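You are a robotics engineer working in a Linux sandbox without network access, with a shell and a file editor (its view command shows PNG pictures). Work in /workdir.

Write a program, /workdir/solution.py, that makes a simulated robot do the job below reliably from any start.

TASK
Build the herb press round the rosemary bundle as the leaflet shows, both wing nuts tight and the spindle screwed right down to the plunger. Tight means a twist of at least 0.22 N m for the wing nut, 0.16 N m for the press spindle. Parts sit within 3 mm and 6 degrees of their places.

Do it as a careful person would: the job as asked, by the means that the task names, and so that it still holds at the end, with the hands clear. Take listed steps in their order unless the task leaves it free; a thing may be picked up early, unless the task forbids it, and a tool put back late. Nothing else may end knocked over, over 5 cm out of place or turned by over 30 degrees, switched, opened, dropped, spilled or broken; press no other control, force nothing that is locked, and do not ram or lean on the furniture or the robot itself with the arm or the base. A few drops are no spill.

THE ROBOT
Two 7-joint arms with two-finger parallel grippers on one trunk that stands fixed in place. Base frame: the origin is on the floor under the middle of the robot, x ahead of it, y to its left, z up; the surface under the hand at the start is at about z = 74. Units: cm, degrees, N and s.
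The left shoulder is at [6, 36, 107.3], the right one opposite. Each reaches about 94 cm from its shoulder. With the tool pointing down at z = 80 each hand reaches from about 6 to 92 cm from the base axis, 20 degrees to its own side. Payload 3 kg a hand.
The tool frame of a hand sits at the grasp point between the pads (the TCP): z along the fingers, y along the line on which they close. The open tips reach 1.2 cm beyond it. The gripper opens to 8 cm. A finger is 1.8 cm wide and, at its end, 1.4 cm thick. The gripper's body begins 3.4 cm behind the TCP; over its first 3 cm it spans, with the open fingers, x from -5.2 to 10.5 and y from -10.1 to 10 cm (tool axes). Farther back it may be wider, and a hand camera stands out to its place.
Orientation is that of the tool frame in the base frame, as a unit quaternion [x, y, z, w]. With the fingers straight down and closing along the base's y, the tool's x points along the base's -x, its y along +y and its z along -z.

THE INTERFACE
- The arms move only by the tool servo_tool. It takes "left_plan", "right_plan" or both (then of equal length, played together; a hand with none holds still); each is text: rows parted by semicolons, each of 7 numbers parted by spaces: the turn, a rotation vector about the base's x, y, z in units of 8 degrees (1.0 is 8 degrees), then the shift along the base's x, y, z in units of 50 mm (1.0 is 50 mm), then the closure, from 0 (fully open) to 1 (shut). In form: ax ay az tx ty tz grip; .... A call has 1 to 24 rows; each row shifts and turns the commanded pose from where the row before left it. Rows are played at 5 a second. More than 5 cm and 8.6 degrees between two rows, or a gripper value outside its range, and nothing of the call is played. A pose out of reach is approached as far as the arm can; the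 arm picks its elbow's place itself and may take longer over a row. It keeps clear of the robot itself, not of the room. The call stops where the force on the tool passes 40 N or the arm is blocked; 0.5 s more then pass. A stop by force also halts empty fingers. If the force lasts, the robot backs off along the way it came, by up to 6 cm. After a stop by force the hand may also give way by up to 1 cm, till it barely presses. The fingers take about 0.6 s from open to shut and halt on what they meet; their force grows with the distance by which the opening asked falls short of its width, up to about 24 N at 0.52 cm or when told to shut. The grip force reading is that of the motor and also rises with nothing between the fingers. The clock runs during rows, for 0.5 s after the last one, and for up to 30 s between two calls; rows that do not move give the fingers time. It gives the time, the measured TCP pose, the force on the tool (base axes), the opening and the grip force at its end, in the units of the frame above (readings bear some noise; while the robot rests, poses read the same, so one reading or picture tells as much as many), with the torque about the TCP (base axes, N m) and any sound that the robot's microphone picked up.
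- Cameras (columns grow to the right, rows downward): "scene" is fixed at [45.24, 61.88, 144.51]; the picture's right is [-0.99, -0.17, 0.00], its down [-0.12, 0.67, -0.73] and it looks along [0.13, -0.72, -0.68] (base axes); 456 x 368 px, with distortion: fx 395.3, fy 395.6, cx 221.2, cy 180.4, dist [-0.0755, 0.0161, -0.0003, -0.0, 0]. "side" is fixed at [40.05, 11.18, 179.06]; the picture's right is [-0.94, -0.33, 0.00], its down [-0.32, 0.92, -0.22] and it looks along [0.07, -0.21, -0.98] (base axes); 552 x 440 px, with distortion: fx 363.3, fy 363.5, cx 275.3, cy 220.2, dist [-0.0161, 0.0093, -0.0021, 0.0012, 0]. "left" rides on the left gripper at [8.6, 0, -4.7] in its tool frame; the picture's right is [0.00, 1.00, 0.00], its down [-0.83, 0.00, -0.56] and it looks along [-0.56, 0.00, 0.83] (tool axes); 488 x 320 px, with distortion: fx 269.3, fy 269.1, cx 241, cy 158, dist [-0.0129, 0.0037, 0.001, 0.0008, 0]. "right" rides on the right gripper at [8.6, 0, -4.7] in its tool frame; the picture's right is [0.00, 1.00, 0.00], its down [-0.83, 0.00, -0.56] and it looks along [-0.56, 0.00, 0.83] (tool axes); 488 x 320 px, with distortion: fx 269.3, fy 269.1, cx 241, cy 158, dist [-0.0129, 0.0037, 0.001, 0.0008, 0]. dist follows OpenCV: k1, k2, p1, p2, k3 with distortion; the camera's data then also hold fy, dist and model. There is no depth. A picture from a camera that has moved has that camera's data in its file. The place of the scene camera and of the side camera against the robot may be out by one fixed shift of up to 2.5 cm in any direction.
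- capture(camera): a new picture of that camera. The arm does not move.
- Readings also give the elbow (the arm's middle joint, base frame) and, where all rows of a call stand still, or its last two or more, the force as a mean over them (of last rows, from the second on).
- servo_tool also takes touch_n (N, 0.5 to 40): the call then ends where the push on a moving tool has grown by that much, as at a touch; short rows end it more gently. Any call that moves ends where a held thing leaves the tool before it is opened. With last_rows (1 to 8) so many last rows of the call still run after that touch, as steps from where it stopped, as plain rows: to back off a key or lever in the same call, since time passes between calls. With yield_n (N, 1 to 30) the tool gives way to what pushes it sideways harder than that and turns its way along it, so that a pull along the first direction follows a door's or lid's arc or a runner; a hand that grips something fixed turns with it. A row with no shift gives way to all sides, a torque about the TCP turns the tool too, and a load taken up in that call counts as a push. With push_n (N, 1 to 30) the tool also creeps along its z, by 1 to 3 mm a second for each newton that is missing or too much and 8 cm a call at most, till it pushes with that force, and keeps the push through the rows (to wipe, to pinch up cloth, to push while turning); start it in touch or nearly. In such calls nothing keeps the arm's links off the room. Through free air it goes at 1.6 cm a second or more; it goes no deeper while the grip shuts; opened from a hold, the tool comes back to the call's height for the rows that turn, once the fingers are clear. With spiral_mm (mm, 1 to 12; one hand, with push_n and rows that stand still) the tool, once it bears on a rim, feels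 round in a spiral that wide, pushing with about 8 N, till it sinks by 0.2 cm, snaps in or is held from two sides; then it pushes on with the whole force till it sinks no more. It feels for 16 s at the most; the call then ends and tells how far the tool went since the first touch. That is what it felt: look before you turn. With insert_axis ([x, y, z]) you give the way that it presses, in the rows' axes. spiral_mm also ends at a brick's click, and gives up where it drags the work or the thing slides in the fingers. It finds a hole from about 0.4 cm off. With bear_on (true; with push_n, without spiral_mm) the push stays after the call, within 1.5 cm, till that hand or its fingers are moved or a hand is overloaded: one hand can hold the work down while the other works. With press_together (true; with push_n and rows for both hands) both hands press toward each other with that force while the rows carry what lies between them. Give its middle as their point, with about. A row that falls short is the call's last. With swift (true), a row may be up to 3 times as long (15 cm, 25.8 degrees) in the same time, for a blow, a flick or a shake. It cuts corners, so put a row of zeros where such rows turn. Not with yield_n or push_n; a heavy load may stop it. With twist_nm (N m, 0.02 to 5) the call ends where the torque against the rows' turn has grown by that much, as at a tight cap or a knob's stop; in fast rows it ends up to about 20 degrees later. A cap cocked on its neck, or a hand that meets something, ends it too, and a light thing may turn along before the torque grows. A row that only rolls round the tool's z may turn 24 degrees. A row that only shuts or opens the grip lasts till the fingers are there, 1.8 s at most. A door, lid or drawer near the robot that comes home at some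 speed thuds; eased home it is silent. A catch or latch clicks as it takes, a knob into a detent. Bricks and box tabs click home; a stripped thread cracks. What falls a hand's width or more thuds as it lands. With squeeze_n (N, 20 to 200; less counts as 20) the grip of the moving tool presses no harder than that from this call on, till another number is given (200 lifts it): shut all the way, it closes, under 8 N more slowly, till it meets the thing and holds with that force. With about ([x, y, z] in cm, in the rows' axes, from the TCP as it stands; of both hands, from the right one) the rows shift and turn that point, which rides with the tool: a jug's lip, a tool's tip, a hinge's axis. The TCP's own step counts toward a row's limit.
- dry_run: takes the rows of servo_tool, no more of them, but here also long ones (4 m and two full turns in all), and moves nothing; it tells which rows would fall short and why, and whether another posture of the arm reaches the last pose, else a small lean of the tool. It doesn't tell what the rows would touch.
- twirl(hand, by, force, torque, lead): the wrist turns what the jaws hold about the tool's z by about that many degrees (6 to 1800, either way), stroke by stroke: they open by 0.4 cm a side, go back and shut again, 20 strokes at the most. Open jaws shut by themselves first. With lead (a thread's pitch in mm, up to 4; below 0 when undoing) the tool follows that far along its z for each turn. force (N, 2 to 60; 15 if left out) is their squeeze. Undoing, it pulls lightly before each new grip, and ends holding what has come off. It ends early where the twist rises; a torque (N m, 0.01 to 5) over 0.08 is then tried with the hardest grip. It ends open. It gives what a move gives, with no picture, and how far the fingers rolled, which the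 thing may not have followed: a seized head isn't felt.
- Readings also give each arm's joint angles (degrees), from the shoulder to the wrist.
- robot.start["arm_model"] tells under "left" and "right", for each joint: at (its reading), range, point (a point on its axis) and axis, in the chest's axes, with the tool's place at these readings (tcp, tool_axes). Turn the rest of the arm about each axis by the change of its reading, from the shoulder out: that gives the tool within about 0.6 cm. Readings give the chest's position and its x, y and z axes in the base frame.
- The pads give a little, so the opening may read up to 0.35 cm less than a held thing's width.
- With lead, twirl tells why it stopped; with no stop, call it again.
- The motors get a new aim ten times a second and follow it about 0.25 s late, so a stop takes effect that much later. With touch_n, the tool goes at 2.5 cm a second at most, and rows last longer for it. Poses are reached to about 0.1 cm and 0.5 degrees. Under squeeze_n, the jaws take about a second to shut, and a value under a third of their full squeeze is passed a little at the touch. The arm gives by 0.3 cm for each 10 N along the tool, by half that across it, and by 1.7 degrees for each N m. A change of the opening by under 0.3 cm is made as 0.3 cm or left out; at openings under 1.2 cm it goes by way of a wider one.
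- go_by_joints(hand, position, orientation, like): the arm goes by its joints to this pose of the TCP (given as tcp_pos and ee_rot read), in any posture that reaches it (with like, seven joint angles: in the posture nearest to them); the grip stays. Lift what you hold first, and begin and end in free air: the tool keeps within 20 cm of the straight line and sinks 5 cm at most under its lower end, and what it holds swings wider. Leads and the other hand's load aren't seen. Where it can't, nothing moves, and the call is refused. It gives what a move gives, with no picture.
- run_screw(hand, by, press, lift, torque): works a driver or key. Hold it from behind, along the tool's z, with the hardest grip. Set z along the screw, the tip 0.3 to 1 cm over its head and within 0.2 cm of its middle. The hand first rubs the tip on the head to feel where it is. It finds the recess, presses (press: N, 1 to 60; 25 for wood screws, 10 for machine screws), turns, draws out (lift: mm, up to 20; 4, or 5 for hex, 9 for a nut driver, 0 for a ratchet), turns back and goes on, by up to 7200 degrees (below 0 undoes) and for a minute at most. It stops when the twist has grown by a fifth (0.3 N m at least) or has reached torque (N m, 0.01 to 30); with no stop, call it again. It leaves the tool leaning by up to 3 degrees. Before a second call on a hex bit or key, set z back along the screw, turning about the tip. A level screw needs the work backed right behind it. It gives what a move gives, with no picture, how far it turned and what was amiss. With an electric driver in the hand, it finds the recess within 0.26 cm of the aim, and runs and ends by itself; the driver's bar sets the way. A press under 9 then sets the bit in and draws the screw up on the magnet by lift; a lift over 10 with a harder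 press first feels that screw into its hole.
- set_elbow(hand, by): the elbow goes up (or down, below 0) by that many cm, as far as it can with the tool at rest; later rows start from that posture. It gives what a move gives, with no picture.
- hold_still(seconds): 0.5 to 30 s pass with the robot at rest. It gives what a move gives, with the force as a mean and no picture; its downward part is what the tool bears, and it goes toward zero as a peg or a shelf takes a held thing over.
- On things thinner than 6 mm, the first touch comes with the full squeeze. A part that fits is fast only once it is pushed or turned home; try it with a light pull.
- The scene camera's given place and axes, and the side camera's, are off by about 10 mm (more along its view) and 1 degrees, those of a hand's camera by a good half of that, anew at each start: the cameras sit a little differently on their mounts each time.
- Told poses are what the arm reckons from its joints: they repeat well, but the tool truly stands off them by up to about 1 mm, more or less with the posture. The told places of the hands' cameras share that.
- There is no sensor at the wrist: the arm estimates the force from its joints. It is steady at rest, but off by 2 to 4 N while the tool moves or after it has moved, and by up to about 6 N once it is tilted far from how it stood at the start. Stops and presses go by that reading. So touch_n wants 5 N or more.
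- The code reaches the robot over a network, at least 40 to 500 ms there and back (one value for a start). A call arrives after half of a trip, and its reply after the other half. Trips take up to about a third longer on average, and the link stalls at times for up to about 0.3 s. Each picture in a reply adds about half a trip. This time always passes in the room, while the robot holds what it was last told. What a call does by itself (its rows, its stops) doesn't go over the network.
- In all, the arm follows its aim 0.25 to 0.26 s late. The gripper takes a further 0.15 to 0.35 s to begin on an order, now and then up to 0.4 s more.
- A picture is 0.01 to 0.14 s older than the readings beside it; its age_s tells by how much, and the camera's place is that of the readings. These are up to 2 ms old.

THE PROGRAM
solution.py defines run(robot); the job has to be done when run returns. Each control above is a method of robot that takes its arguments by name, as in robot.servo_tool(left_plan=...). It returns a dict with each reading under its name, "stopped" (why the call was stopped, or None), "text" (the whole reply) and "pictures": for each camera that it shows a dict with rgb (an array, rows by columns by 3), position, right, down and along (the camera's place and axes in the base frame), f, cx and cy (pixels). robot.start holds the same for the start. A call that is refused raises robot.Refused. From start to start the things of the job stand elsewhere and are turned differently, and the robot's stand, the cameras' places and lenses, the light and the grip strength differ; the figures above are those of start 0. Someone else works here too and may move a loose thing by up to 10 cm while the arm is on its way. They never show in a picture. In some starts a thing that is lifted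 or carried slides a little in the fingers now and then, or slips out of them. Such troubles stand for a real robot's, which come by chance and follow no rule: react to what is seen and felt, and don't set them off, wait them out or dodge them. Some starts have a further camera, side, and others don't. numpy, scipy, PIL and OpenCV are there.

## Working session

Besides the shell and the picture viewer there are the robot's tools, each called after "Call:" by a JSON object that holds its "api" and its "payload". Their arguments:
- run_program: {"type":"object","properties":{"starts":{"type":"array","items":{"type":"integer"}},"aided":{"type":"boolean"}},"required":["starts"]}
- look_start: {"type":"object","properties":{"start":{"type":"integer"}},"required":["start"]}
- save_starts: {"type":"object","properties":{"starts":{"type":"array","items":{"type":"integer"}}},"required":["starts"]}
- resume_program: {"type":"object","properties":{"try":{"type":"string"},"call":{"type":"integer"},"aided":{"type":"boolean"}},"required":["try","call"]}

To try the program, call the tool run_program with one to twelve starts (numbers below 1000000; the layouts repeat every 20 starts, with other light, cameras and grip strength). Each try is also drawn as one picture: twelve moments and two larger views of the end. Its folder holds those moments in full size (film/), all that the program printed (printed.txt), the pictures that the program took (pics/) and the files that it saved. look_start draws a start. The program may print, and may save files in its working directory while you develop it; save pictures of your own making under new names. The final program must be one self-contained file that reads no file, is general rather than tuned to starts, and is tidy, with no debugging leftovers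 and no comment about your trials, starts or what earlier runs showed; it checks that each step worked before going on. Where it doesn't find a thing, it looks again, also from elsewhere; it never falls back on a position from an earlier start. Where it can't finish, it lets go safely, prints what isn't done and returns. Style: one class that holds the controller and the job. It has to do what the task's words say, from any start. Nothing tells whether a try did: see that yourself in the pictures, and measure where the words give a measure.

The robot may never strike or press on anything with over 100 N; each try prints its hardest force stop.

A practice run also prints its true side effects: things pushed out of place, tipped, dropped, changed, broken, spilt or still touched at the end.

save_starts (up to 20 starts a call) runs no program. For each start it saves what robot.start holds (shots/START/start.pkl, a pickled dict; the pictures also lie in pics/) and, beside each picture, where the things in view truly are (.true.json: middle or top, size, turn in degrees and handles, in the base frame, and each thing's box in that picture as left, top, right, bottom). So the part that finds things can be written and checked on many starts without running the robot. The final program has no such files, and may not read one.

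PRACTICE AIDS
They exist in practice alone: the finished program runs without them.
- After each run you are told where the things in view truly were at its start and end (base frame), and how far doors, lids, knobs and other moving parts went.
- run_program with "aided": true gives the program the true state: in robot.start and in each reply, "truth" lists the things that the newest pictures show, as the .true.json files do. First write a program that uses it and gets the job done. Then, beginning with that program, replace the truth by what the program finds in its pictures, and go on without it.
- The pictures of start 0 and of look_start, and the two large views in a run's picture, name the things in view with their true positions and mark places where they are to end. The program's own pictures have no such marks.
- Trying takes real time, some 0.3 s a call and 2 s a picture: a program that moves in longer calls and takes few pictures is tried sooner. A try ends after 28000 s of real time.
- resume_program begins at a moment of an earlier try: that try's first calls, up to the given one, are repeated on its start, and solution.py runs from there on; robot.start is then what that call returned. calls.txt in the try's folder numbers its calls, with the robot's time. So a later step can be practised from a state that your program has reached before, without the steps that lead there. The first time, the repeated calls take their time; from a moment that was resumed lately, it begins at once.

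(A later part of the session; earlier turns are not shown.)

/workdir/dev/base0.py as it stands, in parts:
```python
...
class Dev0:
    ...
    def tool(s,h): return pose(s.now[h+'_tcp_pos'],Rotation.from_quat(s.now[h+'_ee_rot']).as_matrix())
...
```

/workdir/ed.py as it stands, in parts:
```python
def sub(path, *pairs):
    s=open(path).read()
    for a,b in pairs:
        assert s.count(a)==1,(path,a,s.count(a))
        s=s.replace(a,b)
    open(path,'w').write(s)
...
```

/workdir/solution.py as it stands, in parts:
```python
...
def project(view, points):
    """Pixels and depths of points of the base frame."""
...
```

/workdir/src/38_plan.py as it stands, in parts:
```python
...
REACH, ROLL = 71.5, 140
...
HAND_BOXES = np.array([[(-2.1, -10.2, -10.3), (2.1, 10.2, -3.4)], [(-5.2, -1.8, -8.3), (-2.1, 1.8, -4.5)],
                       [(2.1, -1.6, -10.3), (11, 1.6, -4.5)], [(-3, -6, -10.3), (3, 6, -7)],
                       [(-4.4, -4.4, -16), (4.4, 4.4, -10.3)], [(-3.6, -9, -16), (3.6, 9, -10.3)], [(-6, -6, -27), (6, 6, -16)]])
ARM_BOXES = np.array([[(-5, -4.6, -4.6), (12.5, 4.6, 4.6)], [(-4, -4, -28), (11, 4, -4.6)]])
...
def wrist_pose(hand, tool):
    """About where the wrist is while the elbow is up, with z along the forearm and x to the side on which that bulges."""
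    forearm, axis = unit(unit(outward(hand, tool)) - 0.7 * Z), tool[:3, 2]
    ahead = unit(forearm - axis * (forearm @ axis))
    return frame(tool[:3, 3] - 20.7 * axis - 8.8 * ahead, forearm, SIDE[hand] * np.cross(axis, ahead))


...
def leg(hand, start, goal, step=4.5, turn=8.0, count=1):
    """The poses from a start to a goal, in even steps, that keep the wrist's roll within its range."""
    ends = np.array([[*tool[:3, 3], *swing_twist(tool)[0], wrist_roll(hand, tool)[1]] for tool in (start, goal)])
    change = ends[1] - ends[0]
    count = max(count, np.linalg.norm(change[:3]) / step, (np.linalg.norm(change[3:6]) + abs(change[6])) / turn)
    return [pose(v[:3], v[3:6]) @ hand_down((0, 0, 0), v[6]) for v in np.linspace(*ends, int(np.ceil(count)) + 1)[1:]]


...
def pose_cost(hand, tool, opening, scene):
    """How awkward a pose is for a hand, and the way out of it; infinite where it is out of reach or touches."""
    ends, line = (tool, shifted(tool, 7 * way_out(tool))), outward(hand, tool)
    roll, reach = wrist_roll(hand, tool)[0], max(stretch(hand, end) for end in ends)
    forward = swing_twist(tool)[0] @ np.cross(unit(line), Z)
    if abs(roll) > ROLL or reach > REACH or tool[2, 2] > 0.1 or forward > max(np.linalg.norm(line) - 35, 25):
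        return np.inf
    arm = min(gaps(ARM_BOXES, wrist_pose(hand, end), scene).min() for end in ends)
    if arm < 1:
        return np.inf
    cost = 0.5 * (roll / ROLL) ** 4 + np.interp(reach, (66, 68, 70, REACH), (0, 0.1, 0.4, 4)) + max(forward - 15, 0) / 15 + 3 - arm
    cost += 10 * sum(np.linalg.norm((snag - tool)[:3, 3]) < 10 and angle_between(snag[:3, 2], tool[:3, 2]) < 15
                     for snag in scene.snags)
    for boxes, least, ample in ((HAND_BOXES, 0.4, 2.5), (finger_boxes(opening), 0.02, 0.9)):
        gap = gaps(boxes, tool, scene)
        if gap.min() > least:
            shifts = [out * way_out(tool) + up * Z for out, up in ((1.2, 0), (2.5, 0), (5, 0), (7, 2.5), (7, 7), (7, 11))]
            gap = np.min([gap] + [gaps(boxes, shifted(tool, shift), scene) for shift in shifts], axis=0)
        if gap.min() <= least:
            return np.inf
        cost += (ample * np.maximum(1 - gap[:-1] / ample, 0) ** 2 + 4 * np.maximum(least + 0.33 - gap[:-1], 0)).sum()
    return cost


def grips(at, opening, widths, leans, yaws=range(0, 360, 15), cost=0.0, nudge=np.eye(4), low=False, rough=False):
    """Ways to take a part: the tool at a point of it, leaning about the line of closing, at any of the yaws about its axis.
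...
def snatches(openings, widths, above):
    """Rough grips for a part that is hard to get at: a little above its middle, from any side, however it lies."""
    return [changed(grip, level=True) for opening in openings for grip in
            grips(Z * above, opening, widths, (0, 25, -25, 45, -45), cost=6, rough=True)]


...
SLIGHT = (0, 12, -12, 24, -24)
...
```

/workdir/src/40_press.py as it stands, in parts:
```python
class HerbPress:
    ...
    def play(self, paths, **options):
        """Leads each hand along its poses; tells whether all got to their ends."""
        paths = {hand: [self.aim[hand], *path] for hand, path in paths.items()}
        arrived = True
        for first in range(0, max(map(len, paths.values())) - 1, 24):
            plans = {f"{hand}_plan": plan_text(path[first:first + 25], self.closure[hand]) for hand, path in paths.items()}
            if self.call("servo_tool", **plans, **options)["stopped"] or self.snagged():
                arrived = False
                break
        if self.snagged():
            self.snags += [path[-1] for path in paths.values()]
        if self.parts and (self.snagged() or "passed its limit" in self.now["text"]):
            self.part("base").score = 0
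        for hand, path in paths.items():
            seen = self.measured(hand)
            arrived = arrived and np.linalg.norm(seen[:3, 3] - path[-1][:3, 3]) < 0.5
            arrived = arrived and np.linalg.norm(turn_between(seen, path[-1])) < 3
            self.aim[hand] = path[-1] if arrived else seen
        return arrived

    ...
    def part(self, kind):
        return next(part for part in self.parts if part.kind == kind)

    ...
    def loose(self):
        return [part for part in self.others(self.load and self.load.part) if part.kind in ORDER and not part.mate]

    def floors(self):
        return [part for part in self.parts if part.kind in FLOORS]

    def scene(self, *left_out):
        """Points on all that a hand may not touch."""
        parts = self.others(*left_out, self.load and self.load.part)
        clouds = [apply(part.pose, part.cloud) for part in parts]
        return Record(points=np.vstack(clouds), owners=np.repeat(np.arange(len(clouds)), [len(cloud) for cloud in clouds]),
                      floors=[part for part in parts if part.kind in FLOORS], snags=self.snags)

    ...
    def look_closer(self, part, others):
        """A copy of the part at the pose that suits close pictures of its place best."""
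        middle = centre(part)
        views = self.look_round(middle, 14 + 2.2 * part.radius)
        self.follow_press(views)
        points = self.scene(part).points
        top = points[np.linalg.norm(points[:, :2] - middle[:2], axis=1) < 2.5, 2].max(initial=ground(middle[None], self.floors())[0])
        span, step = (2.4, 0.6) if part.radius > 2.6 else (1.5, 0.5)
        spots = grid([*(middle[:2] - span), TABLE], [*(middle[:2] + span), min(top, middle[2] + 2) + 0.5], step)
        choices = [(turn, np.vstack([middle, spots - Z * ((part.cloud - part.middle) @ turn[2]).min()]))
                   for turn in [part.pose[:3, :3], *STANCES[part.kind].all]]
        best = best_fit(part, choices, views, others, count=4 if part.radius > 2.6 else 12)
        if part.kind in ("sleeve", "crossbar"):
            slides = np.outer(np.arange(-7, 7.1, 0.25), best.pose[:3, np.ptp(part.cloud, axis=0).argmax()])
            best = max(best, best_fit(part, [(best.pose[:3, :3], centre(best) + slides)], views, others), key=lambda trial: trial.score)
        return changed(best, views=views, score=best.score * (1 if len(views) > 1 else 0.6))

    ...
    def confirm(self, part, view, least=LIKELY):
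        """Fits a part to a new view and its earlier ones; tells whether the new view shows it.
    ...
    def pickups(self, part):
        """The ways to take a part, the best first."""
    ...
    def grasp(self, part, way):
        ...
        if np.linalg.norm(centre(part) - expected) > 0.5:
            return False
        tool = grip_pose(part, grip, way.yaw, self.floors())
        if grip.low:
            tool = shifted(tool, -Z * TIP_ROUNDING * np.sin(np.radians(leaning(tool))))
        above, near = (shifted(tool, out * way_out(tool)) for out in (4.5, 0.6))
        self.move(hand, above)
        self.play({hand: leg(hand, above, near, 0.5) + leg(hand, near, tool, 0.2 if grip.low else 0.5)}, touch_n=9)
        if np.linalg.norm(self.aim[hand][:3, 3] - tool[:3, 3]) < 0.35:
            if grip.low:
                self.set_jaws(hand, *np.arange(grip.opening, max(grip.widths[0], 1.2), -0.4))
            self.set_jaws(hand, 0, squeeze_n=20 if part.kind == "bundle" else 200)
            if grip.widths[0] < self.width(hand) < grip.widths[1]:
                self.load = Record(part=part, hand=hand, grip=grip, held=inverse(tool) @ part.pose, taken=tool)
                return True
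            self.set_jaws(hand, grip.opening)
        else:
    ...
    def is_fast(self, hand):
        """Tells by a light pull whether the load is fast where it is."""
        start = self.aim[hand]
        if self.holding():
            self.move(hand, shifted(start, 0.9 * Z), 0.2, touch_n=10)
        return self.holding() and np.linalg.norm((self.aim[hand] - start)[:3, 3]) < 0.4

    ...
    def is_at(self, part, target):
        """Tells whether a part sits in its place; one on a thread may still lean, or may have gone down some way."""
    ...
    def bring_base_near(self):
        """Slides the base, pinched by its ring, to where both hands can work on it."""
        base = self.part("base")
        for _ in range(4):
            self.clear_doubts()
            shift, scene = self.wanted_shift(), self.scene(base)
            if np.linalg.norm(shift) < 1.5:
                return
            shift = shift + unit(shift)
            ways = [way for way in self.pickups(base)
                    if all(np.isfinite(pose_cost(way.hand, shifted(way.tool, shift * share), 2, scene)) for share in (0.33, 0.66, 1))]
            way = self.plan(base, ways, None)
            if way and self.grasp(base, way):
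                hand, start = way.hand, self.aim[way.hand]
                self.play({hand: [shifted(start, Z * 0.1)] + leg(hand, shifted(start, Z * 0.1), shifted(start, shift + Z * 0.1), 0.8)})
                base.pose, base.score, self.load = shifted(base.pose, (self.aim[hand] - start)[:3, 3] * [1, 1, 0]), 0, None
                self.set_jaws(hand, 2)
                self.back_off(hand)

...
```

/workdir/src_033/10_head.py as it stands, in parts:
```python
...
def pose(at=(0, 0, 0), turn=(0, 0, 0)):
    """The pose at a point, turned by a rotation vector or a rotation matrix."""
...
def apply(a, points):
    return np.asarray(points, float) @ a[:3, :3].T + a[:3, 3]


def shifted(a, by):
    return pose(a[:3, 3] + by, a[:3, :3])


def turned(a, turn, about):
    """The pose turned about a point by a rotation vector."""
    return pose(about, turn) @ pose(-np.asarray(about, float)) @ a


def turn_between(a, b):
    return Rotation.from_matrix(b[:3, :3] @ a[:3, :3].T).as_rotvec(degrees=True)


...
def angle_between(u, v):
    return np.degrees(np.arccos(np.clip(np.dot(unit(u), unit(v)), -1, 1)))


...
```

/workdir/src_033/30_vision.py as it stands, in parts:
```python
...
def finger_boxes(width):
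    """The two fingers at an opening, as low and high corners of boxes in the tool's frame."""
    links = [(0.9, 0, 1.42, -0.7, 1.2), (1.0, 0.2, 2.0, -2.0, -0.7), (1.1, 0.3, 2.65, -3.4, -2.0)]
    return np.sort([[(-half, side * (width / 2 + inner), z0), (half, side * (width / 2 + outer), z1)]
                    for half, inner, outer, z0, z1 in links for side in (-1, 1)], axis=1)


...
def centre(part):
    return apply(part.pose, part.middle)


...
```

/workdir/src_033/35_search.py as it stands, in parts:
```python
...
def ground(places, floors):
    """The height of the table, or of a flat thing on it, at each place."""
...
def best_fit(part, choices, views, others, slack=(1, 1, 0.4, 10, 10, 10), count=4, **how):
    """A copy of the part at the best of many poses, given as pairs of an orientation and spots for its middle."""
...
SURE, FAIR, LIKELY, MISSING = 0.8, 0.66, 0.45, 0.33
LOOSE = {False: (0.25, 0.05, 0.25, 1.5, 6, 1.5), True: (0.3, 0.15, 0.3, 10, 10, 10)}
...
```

```bash
cd /workdir && cat src/35_search.py
```

```text
def describe(view, white):
    """Adds to a view its maps: of what the fingers leave free, of the edges' directions and of the likeness to each colour."""
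    height, width = view.image.shape[:2]
    pixels = np.mgrid[:width:4, :height:4].T
    ways = apply(CAMERA, 30 * rays(view, pixels.reshape(-1, 2)))
    free = ~hidden(view.fingers, ways, CAMERA[:3, 3], grow=0.3).reshape(pixels.shape[:2])
    view.free = np.pad(np.kron(free, np.ones((4, 4)))[2:height - 2, 2:width - 2], 2).astype(np.float32)
    dx, dy = (cv2.Sobel(view.image, -1, *order, scale=0.125) / (view.image + 25) for order in ((1, 0), (0, 1)))
    xx, yy, xy = (dx * dx).sum(axis=2), (dy * dy).sum(axis=2), (dx * dy).sum(axis=2)
    field = np.dstack([xx - yy, 2 * xy, xx + yy]) * (view.free / (xx + yy + 0.04 ** 2))[..., None]
    view.fields = [cv2.GaussianBlur(field[..., :2], (0, 0), blur)[::2, ::2].copy() for blur in (2.5, 7)]
    shades, wide = tints(view.image, white), cv2.GaussianBlur(field, (0, 0), 4)
    likeness = {name: np.exp(-0.5 * (((shades - np.float32(mean)) / np.float32(spread)) ** 2).sum(axis=2))
                for name, (mean, spread) in COLOURS.items()}
    busy = np.clip((wide[..., 2] - np.hypot(wide[..., 0], wide[..., 1])) / 0.15, 0, 1)
    background = tints(cv2.resize(cv2.medianBlur(np.uint8(view.image[::2, ::2]), 21), (width, height)), white)
    distinct = np.clip(np.linalg.norm((shades - background) / (0.09, 0.14, 0.22), axis=2) - 0.25, 0, 1)
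    likeness["glinting"] = np.sqrt(busy * distinct) * (0.3 + 0.7 * likeness["steel"])
    likeness["mirroring"] = np.maximum(likeness["steel"], 0.25 + 0.35 * busy)
    view.likeness = {name: np.uint8(255 * like + 0.5) for name, like in likeness.items()}


def without(view, parts):
    """A copy of a view in whose maps the known parts are blanked out, but for the flat ones that others may lie on."""
    free = np.ones(view.image.shape[:2], np.float32)
    for part in parts:
        for s in part.solids[2 if part.kind == "base" else 1 if part.kind in FLOORS else 0:]:
            pixels, depth = project(view, apply(part.pose, s.points))
            if depth.min() > 3:
                cv2.fillConvexPoly(free, cv2.convexHull(pixels.round().astype(np.int32)), 0)
    return changed(view, free=view.free * cv2.erode(free, np.ones((5, 5))))


def thinned(count, most):
    return np.unique((np.arange(most) * 0.618034 % 1 * count).astype(int))[:count]


def look_scores(part, turn, spots, views, coarse=False):
    """How well the part, so turned and with its middle at each of the spots, meets the pictures' edges and colours."""
    edges, colours = np.zeros((2, len(spots), 2))
    skins = [(s.colour, s.skin[thinned(len(s.skin), 1 + 30 // len(part.solids))]) for s in part.solids]
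    tiles = np.unique(np.floor((spots[:, :2] - spots[:, :2].min(axis=0)) / 14) @ [100, 1], return_inverse=True)[1]
    for tile in range(tiles.max() + 1):
        chosen = np.nonzero(tiles == tile)[0]
        middle = spots[chosen].mean(axis=0)
        at, shifts = pose(middle - turn @ part.middle, turn), (spots[chosen] - middle)[:, None]
        for view in views:
            pixel, depth = project(view, middle)
            margin = view.focal[0] * (part.radius + np.abs(shifts).max()) / max(depth, 1)
            if not 3 < depth < 62 or (np.abs(pixel - view.centre) > view.centre + margin).any():
                continue
            points, tangents = contour(part.solids, apply(inverse(at), view.eye[:3, 3]))
            if not len(points):
                continue
            some = thinned(len(points), 64)
            world = apply(at, points[some])
            du, dv = unit(project(view, world + 0.02 * tangents[some] @ turn.T)[0] - project(view, world)[0]).T
            pixels = project(view, world + shifts)[0]
            field, free = sample(view.fields[1 if coarse or depth < 14 else 0], pixels / 2), sample(view.free, pixels)
            met = field[..., 0] * (dv * dv - du * du) - field[..., 1] * 2 * du * dv
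            edges[chosen] += np.mean([free * met, free], axis=2).T
            for colour, skin in skins:
                pixels = project(view, apply(at, skin) + shifts)[0]
                free = sample(view.free, pixels)
                colours[chosen] += np.mean([free * sample(view.likeness[colour], pixels) / 255, free], axis=2).T / len(skins)
    least = min(0.6 * len(views), 1.2 + 0.25 * len(views)) or 1
    return edges[:, 0] / np.maximum(edges[:, 1], least), colours[:, 0] / np.maximum(colours[:, 1], least)


def ground(places, floors):
    """The height of the table, or of a flat thing on it, at each place."""
    height = np.full(places.shape[:-1], TABLE)
    for floor in floors:
        plate, local = floor.solids[0], (places[..., :2] - floor.pose[:2, 3]) @ floor.pose[:2, :2]
        height[(np.abs(local) < plate.outline.max(axis=0)).all(axis=-1)] = TABLE + plate.z1
    return height


def resting(part, turn, places, floors):
    """Where the middle of a part, so turned, comes to rest at each place."""
    points = (part.cloud - part.middle) @ turn.T
    points = points[points[:, 2] < points[:, 2].min() + 1.7]
    points = np.vstack([points[thinned(len(points), 80)], points[points[:, 2].argmin()]])
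    return np.column_stack([places, (ground(places[:, None] + points[:, :2], floors) - points[:, 2]).max(axis=1)])


def grid(low, high, step):
    """Points that fill a box of any dimension."""
    return np.mgrid[tuple(slice(a, b + 1e-6, step) for a, b in zip(low, high))].reshape(len(low), -1).T


def overlap(part, others):
    """The share of a part that lies within the ground or within other things that are known to be there."""
    points = apply(part.pose, part.cloud[thinned(len(part.cloud), 150)])
    near = [other for other in others
            if other.score > LIKELY and np.linalg.norm(centre(other) - centre(part)) < other.radius + part.radius]
    inside = points[:, 2] < ground(points, [other for other in near if other.kind in FLOORS]) - 0.4
    for other in near:
        own = apply(inverse(other.pose), points)
        inside |= hidden(other.solids[other.kind in FLOORS:], own, own + 0.01 * Z, grow=-0.2)
    return inside.mean()


def rate(part, views, slack, others, **how):
    """Fits a part to the views and gives it a score, near 1 where its edges and colours are all there and it has room."""
    share = fit_pose(part, views, slack, others, **how)
    colour = look_scores(part, part.pose[:3, :3], centre(part)[None], views)[1][0]
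    part.score = share / FULL_SHARE * min(1, colour / 0.3) * np.clip(1.2 - 4 * overlap(part, others), 0, 1)
    return part.score


def best_fit(part, choices, views, others, slack=(1, 1, 0.4, 10, 10, 10), count=4, **how):
    """A copy of the part at the best of many poses, given as pairs of an orientation and spots for its middle."""
    options = []
    for turn, spots in choices:
        edges, colours = look_scores(part, turn, spots, views)
        merit = edges * (colours + 0.2)
        options.append((merit.max(), pose(spots[merit.argmax()] - turn @ part.middle, turn)))
    trials = [changed(part, pose=at) for _, at in sorted(options, key=lambda option: -option[0])[:count]]
    for keep in (1 + count // 5, 1):
        trials = sorted(trials, key=lambda trial: -rate(trial, views, slack, others, **how))[:keep]
    return trials[0]


def search(kind, views, area, others, tries=8):
    """The likeliest poses of a kind of part that rests within an area, as parts with a score, the best first."""
    part, stances, found = make_part(kind, np.eye(4)), STANCES[kind], []
    floors = [other for other in others if other.kind in FLOORS and kind not in FLOORS]
    blanked = [without(view, others) for view in views]
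    large = part.radius > 8
    places = grid(*area, 1.5 if large else 0.8)
    rough = np.zeros(len(places))
    for turn in stances.rough:
        edges, colours = look_scores(part, turn, resting(part, turn, places, floors), blanked, large)
        rough = np.maximum(rough, (np.maximum(edges, 0) + stances.lenience) * colours)
    while not found or (len(found) < tries and rough.max() > 0 and found[-1].score <= SURE):
        place = places[rough.argmax()]
        rough[np.linalg.norm(places - place, axis=1) < 2.5] = 0
        near = grid(place - 2.4, place + 2.4, 0.6) if part.radius > 4 else grid(place - 1.2, place + 1.2, 0.4)
        nearest = np.argsort([np.linalg.norm(view.eye[:3, 3] - [*place, TABLE]) for view in views])
        seeing = [k for k in nearest if in_sight(views[k], np.array([[*place, TABLE + 2]]))[0]][:6]
        choices = [(turn, resting(part, turn, near, floors)) for turn in stances.all]
        found.append(best_fit(part, choices, [blanked[k] for k in seeing], others))
        found[-1].views = [views[k] for k in seeing]
    return sorted(found, key=lambda trial: -trial.score)


def right_way_round(board, views):
    """The pose of a board, turned by half a turn if its stand is seen better that way."""
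    poses = [board.pose @ pose(turn=Z * flip) for flip in (0, 180)]
    return max(poses, key=lambda at: fit_pose(make_part("stand", at, board.solids[1:2]), views, (0.2, 0.2, 0.1, 1, 1, 2)))


def slid(part, view, slides):
    """A copy of a held part, moved down the pads by the one of the slides that the picture shows best."""
    down, trials = -unit(Z - view.tool[:3, 1] * view.tool[2, 1]), []
    for by in slides:
        trial = changed(part, pose=shifted(part.pose, down * by))
        trial.score = fit_pose(trial, [view], (0.05, 0.05, 0.12, 0.2, 0.3, 1.5), (), view.tool, (2, 1.5, 1)) / FULL_SHARE
        points, tangents = visible_edges(view, trial, ())
        if len(points):
            match = match_edges(view, trial.pose, points, tangents, 1)
            across = np.abs(unit(match.pull) @ down)
            trials.append((trial, (match.met - 0.3) @ across, across.sum(), 0.04 * by if by > 0 else -0.15 * by))
    most = max([5] + [count for _, _, count, _ in trials])
    return max(trials, key=lambda t: 0.5 * t[0].score + t[1] / most - t[3], default=[changed(part, score=0)])[0]


def swung(part, view, anyhow):
    """A copy of a held part at the best of the poses to which it may have swung, or tumbled anyhow, between the pads."""
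    tool, held = view.tool, inverse(view.tool) @ part.pose
    swings = [pose(turn=[0, y, z]) for y in range(-48, 49, 8) for z in ((0, -20, 20, -40, 40) if anyhow else (0,))]
    rolls = [pose(turn=Z * roll) for roll in (range(0, 180, 20) if anyhow else (0,))]
    slides = grid((-1.5, 0, -0.9), (1.5, 0, 1.5), 0.3) @ tool[:3, :3].T
    poses = [tool @ swing @ held @ roll for swing in swings for roll in rolls]
    return best_fit(part, [(at[:3, :3], apply(at, part.middle) + slides) for at in poses], [view], (), LOOSE[anyhow], 6, axes=tool)


def find_leaflet(cloud, behind):
    """The leaflet, a card that stands like a tent behind some x, from the points seen in space."""
    cloud = cloud[(cloud[:, 2] > TABLE + 2) & (cloud[:, 0] > behind)]
    cloud = cloud[thinned(len(cloud), 600)]
    votes = [(0, 0.0, behind + 8, [-60, 60])]
    for yaw in range(-30, 31):
        depth = cloud @ heading(yaw) - (cloud[:, 2] - TABLE) * LEAFLET.slope
        close = np.abs(depth - depth[:, None]) < 0.5
        if len(cloud) and close.sum(axis=1).max() > 8:
            k = close.sum(axis=1).argmax()
            low, high = np.percentile(cloud[close[k]] @ heading(yaw + 90), [4, 96])
            votes.append((close[k].sum(), yaw, depth[k], [min(low, high - LEAFLET.width), max(high, low + LEAFLET.width)]))
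    _, yaw, depth, (low, high) = max(votes)
    section = LEAFLET.height * np.array([(0, 0), (2 * LEAFLET.slope, 0), (LEAFLET.slope, 1)])
    card = solid("white", section, -high, -low, place=pose(turn=X * 90), gap=1.0)
    return changed(make_part("leaflet", pose(TABLE * Z + (depth - 0.7) * heading(yaw), Z * yaw), [card]), score=1.0)


def spun(step, span=360, tilts=(0,), rolls=(0,)):
    """Orientations: rolled about the part's own axis, tilted about its x axis and then turned about the upright."""
    return [(pose(turn=Z * yaw) @ pose(turn=X * tilt) @ pose(turn=Z * roll))[:3, :3]
            for yaw in np.arange(0, span, step) for tilt in tilts for roll in rolls]


def round_stances(*fallen, span=360):
    upright = [np.eye(3)]
    return Record(rough=upright + spun(span / 6, span, fallen), lenience=0.05,
                  all=upright + spun(45, tilts=[14]) + spun(12, span, fallen))


FULL_SHARE = 0.7
SURE, FAIR, LIKELY, MISSING = 0.8, 0.66, 0.45, 0.33
LOOSE = {False: (0.25, 0.05, 0.25, 1.5, 6, 1.5), True: (0.3, 0.15, 0.3, 10, 10, 10)}
FLOORS = ("left board", "right board", "base")
LEAFLET = Record(width=42, height=26.5, slope=0.364)
STANCES = {
    "left board": Record(rough=spun(8, 180), all=spun(3, 180), lenience=0.02),
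    "right board": Record(rough=spun(8, 180), all=spun(3, 360), lenience=0.02),
    "base": Record(rough=spun(20, 180), all=spun(6, 180), lenience=0.1),
    "pan": round_stances(),
    "disc": round_stances(),
    "tube": round_stances(90, span=180),
    "bundle": round_stances(90, span=180),
    "plunger": round_stances(116),
    "sleeve": round_stances(90, span=180),
    "crossbar": Record(rough=spun(15, 180), all=spun(6, 180, tilts=[-90, -20, 0, 20, 90]), lenience=0.1),
    "nut": Record(rough=spun(90, tilts=[90]), lenience=0.3,
                  all=spun(20, 180) + spun(20, tilts=[90], rolls=[-54, -18, 0, 18, 54]) + spun(20, tilts=[123])),
    "spindle": Record(rough=spun(30, tilts=[75]), all=spun(15, 60) + spun(12, tilts=[70, 79], rolls=[-20, 0, 20]), lenience=0.1),
}
```

```bash
cd /workdir && awk 'length>130{print FILENAME": "FNR": "$0}' src/*.py; sed -n 500,512p solution.py; for f in src/*.py; do echo $f $(head -3 $f | awk 'length==0' | wc -l) $(tail -3 $f | awk 'length==0' | wc -l); done
```

```text
src/30_vision.py: 183:     pull = np.stack([((project(view, world + 0.01 * axis)[0] - pixels) * across).sum(axis=1) / 0.01 for axis in np.eye(3)], axis=1)
src/35_search.py: 178:     return best_fit(part, [(at[:3, :3], apply(at, part.middle) + slides) for at in poses], [view], (), LOOSE[anyhow], 6, axes=tool)
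src/38_plan.py: 89:     cost = 0.5 * (roll / ROLL) ** 4 + np.interp(reach, (66, 68, 70, REACH), (0, 0.1, 0.4, 4)) + max(forward - 15, 0) / 15 + 3 - arm
src/38_plan.py: 151:              grips((0, 5.5, 2.87), 2.0, (0.4, 1.0), SLIGHT, [*range(-30, 31, 15), *range(150, 211, 15)], nudge=pose(turn=Z * flip))],
src/38_plan.py: 157:     + grips((0, 0, 2.6), 4.0, (1.4, 2.0), (-70, 90, -90, 105), BOTH_WAYS, low=True, rough=True) + snatches((5.2, 6.4), (1.4, 5.0), 0.4)
src/40_press.py: 67:         shapes = [(np.vstack([HAND_BOXES, finger_boxes(8 * (1 - self.closure[hand]))]), tool), (ARM_BOXES, wrist_pose(hand, tool))]
src/40_press.py: 249:         top = points[np.linalg.norm(points[:, :2] - middle[:2], axis=1) < 2.5, 2].max(initial=ground(middle[None], self.floors())[0])
src/40_press.py: 257:             best = max(best, best_fit(part, [(best.pose[:3, :3], centre(best) + slides)], views, others), key=lambda trial: trial.score)
src/40_press.py: 335:         if best.score > LIKELY and np.linalg.norm(apply(best.pose, part.cloud) - apply(part.pose, part.cloud), axis=1).max() > 0.22:
src/40_press.py: 348:                 cost += sum((miss[:3, 1] @ tool[:3, 1]) ** 4 for miss in self.misses if np.linalg.norm((miss - tool)[:3, 3]) < 1.5)
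src/40_press.py: 579:             if arrived and np.linalg.norm(tool[:3, 3] - way.tool[:3, 3]) < 1.8 and np.linalg.norm(turn_between(tool, way.tool)) < 8:
src/40_press.py: 601:         part.score = float(self.confirm(part, view) and self.is_at(part, target) if target.snug else self.confirm(part, view, SURE))
src/40_press.py: 623:         neighbours = [(np.linalg.norm(centre(other) - centre(part)) - other.radius, other) for other in self.loose() if other is not part]
src/40_press.py: 736:             self.play({hand: [level] + [turned(level, Z * a, level[:3, 3]) for a in np.linspace(0, back, int(back / 23) + 2)[1:]]})
src/40_press.py: 779:                     if all(np.isfinite(pose_cost(way.hand, shifted(way.tool, shift * share), 2, scene)) for share in (0.33, 0.66, 1))]
src/40_press.py: 783:                 self.play({hand: [shifted(start, Z * 0.1)] + leg(hand, shifted(start, Z * 0.1), shifted(start, shift + Z * 0.1), 0.8)})


def tints(colours, white):
    """Redness, yellowness and brightness against the table's white, all as logarithms."""
    red, green, blue = np.moveaxis(np.log(np.maximum(colours, 0) / white + 0.06), -1, 0)
    return np.stack([red - green, green - blue, (red + green + blue) / 3], axis=-1)




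def describe(view, white):
    """Adds to a view its maps: of what the fingers leave free, of the edges' directions and of the likeness to each colour."""
    height, width = view.image.shape[:2]
src/10_head.py 1 2
src/20_shapes.py 0 2
src/25_parts.py 0 2
src/30_vision.py 2 2
src/35_search.py 2 0
src/38_plan.py 2 0
src/40_press.py 2 0
```

```bash
cd /workdir && cat > e1.py <<'EOF'
from ed import *
import glob
sub('src/30_vision.py',('''    pull = np.stack([((project(view, world + 0.01 * axis)[0] - pixels) * across).sum(axis=1) / 0.01 for axis in np.eye(3)], axis=1)
''','''    pull = np.stack([((project(view, world + 0.01 * axis)[0] - pixels) * across).sum(axis=1) / 0.01 for axis in (X, Y, Z)], 1)
'''))
sub('src/35_search.py',('''    return best_fit(part, [(at[:3, :3], apply(at, part.middle) + slides) for at in poses], [view], (), LOOSE[anyhow], 6, axes=tool)
''','''    choices = [(at[:3, :3], apply(at, part.middle) + slides) for at in poses]
    return best_fit(part, choices, [view], (), LOOSE[anyhow], 6, axes=tool)
'''))
sub('src/38_plan.py',('''    cost = 0.5 * (roll / ROLL) ** 4 + np.interp(reach, (66, 68, 70, REACH), (0, 0.1, 0.4, 4)) + max(forward - 15, 0) / 15 + 3 - arm
''','''    cost = 0.5 * (roll / ROLL) ** 4 + max(forward - 15, 0) / 15 + 3 - arm
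    cost += np.interp(reach, (66, 68, 70, REACH), (0, 0.1, 0.4, 4))
'''),
('''             grips((0, 5.5, 2.87), 2.0, (0.4, 1.0), SLIGHT, [*range(-30, 31, 15), *range(150, 211, 15)], nudge=pose(turn=Z * flip))],
''','''             grips((0, 5.5, 2.87), 2.0, (0.4, 1.0), SLIGHT, [*range(-30, 31, 15), *range(150, 211, 15)],
                   nudge=pose(turn=Z * flip))],
'''),
(''' low=True, rough=True) + snatches((5.2, 6.4), (1.4, 5.0), 0.4)
''',''' low=True, rough=True)
    + snatches((5.2, 6.4), (1.4, 5.0), 0.4)
'''))
sub('src/40_press.py',('''        shapes = [(np.vstack([HAND_BOXES, finger_boxes(8 * (1 - self.closure[hand]))]), tool), (ARM_BOXES, wrist_pose(hand, tool))]
''','''        fingers = finger_boxes(8 * (1 - self.closure[hand]))
        shapes = [(np.vstack([HAND_BOXES, fingers]), tool), (ARM_BOXES, wrist_pose(hand, tool))]
'''),
('''        points = self.scene(part).points
        top = points[np.linalg.norm(points[:, :2] - middle[:2], axis=1) < 2.5, 2].max(initial=ground(middle[None], self.floors())[0])
''','''        points, floor = self.scene(part).points, ground(middle[None], self.floors())[0]
        top = points[np.linalg.norm(points[:, :2] - middle[:2], axis=1) < 2.5, 2].max(initial=floor)
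'''),
('''            best = max(best, best_fit(part, [(best.pose[:3, :3], centre(best) + slides)], views, others), key=lambda trial: trial.score)
''','''            along = best_fit(part, [(best.pose[:3, :3], centre(best) + slides)], views, others)
            best = max(best, along, key=lambda trial: trial.score)
'''),
('''        if best.score > LIKELY and np.linalg.norm(apply(best.pose, part.cloud) - apply(part.pose, part.cloud), axis=1).max() > 0.22:
''','''        moved = np.linalg.norm(apply(best.pose, part.cloud) - apply(part.pose, part.cloud), axis=1).max()
        if best.score > LIKELY and moved > 0.22:
'''),
('''                cost += sum((miss[:3, 1] @ tool[:3, 1]) ** 4 for miss in self.misses if np.linalg.norm((miss - tool)[:3, 3]) < 1.5)
''','''                cost += sum((miss[:3, 1] @ tool[:3, 1]) ** 4 for miss in self.misses if apart(miss, tool) < 1.5)
'''),
('''            if arrived and np.linalg.norm(tool[:3, 3] - way.tool[:3, 3]) < 1.8 and np''','''            if arrived and apart(tool, way.tool) < 1.8 and np'''),
('''        part.score = float(self.confirm(part, view) and self.is_at(part, target) if target.snug else self.confirm(part, view, SURE))
''','''        seen = self.confirm(part, view, LIKELY if target.snug else SURE)
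        part.score = float(seen and (not target.snug or self.is_at(part, target)))
'''),
('''        neighbours = [(np.linalg.norm(centre(other) - centre(part)) - other.radius, other) for other in self.loose() if other is not part]
''','''        neighbours = [(np.linalg.norm(centre(other) - centre(part)) - other.radius, other)
                      for other in self.loose() if other is not part]
'''),
('''            self.play({hand: [level] + [turned(level, Z * a, level[:3, 3]) for a in np.linspace(0, back, int(back / 23) + 2)[1:]]})
''','''            self.play({hand: [turned(level, Z * angle, level[:3, 3]) for angle in np.linspace(0, back, int(back / 23) + 2)]})
'''),
('''            ways = [way for way in self.pickups(base)
                    if all(np.isfinite(pose_cost(way.hand, shifted(way.tool, shift * share), 2, scene)) for share in (0.33, 0.66, 1))]
''','''            ways = [way for way in self.pickups(base) if all(
                np.isfinite(pose_cost(way.hand, shifted(way.tool, shift * share), 2, scene)) for share in (0.33, 0.66, 1))]
'''),
('''                self.play({hand: [shifted(start, Z * 0.1)] + leg(hand, shifted(start, Z * 0.1), shifted(start, shift + Z * 0.1), 0.8)})
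''','''                eased = shifted(start, Z * 0.1)
                self.play({hand: [eased, *leg(hand, eased, shifted(eased, shift), 0.8)]})
'''),
('''np.linalg.norm(seen[:3, 3] - path[-1][:3, 3]) < 0.5''','''apart(seen, path[-1]) < 0.5'''),
('''np.linalg.norm(self.aim[hand][:3, 3] - tool[:3, 3]) < 0.35''','''apart(self.aim[hand], tool) < 0.35'''),
('''np.linalg.norm((self.aim[hand] - start)[:3, 3]) < 0.4''','''apart(self.aim[hand], start) < 0.4'''))
sub('src/38_plan.py',('''    cost += 10 * sum(np.linalg.norm((snag - tool)[:3, 3]) < 10 and angle_between(snag[:3, 2], tool[:3, 2]) < 15
                     for snag in scene.snags)
''','''    cost += 10 * sum(apart(snag, tool) < 10 and angle_between(snag[:3, 2], tool[:3, 2]) < 15 for snag in scene.snags)
'''))
sub('src/10_head.py',('''def turn_between(a, b):''','''def apart(a, b):
    return np.linalg.norm(a[:3, 3] - b[:3, 3])


def turn_between(a, b):'''))
s=open('src/30_vision.py').read().rstrip('\n')+'\n'; open('src/30_vision.py','w').write(s)
EOF
python e1.py && python build.py 'src/*.py' && awk 'length>130{print FILENAME": "FNR": "length}' solution.py; python - <<'EOF'
import re,ast
s=open('/workdir/solution.py').read()
for m in re.finditer(r'\n{4,}',s): print('gap at line',s[:m.start()].count('\n')+1)
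t=ast.parse(s)
names=[n.name for n in ast.walk(t) if isinstance(n,ast.FunctionDef)]+[x.id for n in t.body if isinstance(n,ast.Assign) for tg in n.targets for x in ast.walk(tg) if isinstance(x,ast.Name)]+[a.asname or a.name for n in t.body if isinstance(n,(ast.Import,ast.ImportFrom)) for a in n.names]
for n in names:
    if len(re.findall(r'\b'+n+r'\b',s))<2: print('unused',n)
for m in re.finditer(r'[^\n]\n\n?(def |class )',s): print('tight at',s[:m.start()].count('\n')+1)
EOF
python t55.py '032_start302' '032_start310'; python build.py 'src/*.py' dev/log.py
```

```text
unused run
unused __init__
032_start310 [-15 0] drag 17 1.0 |pan r:0.1>0.2 |dis l:0.6>2.4 |tub l:0.1>0.3 |bun l:0.1>0.2 |plu l-24:1.5>1.5 |sle r:1.0>0.8 |sle r:0.6>0.8 |cro r:1.1>0.1 |nut r70:5.2>blk1.8 r:0.4>0.3 |nut r-90:2.1>brd0.5 r70:2.4>blk2.1 r:0.3>0.3 |spi r90:3.6>3.0 19s
032_start302 [0 0] |pan l:0.1>0.2 |dis l:0.0>2.2 |tub l:0.1>0.1 |bun l:0.0>0.1 |plu l:0.1>0.3 |sle r:0.6>0.9 |sle r:0.3>0.9 |cro r:0.7>0.1 |nut r70:2.3>blk0.6 r:0.3>0.4 |nut r70:2.6>blk0.7 r:0.3>0.4 |spi r75:3.1>0.4 21s
```

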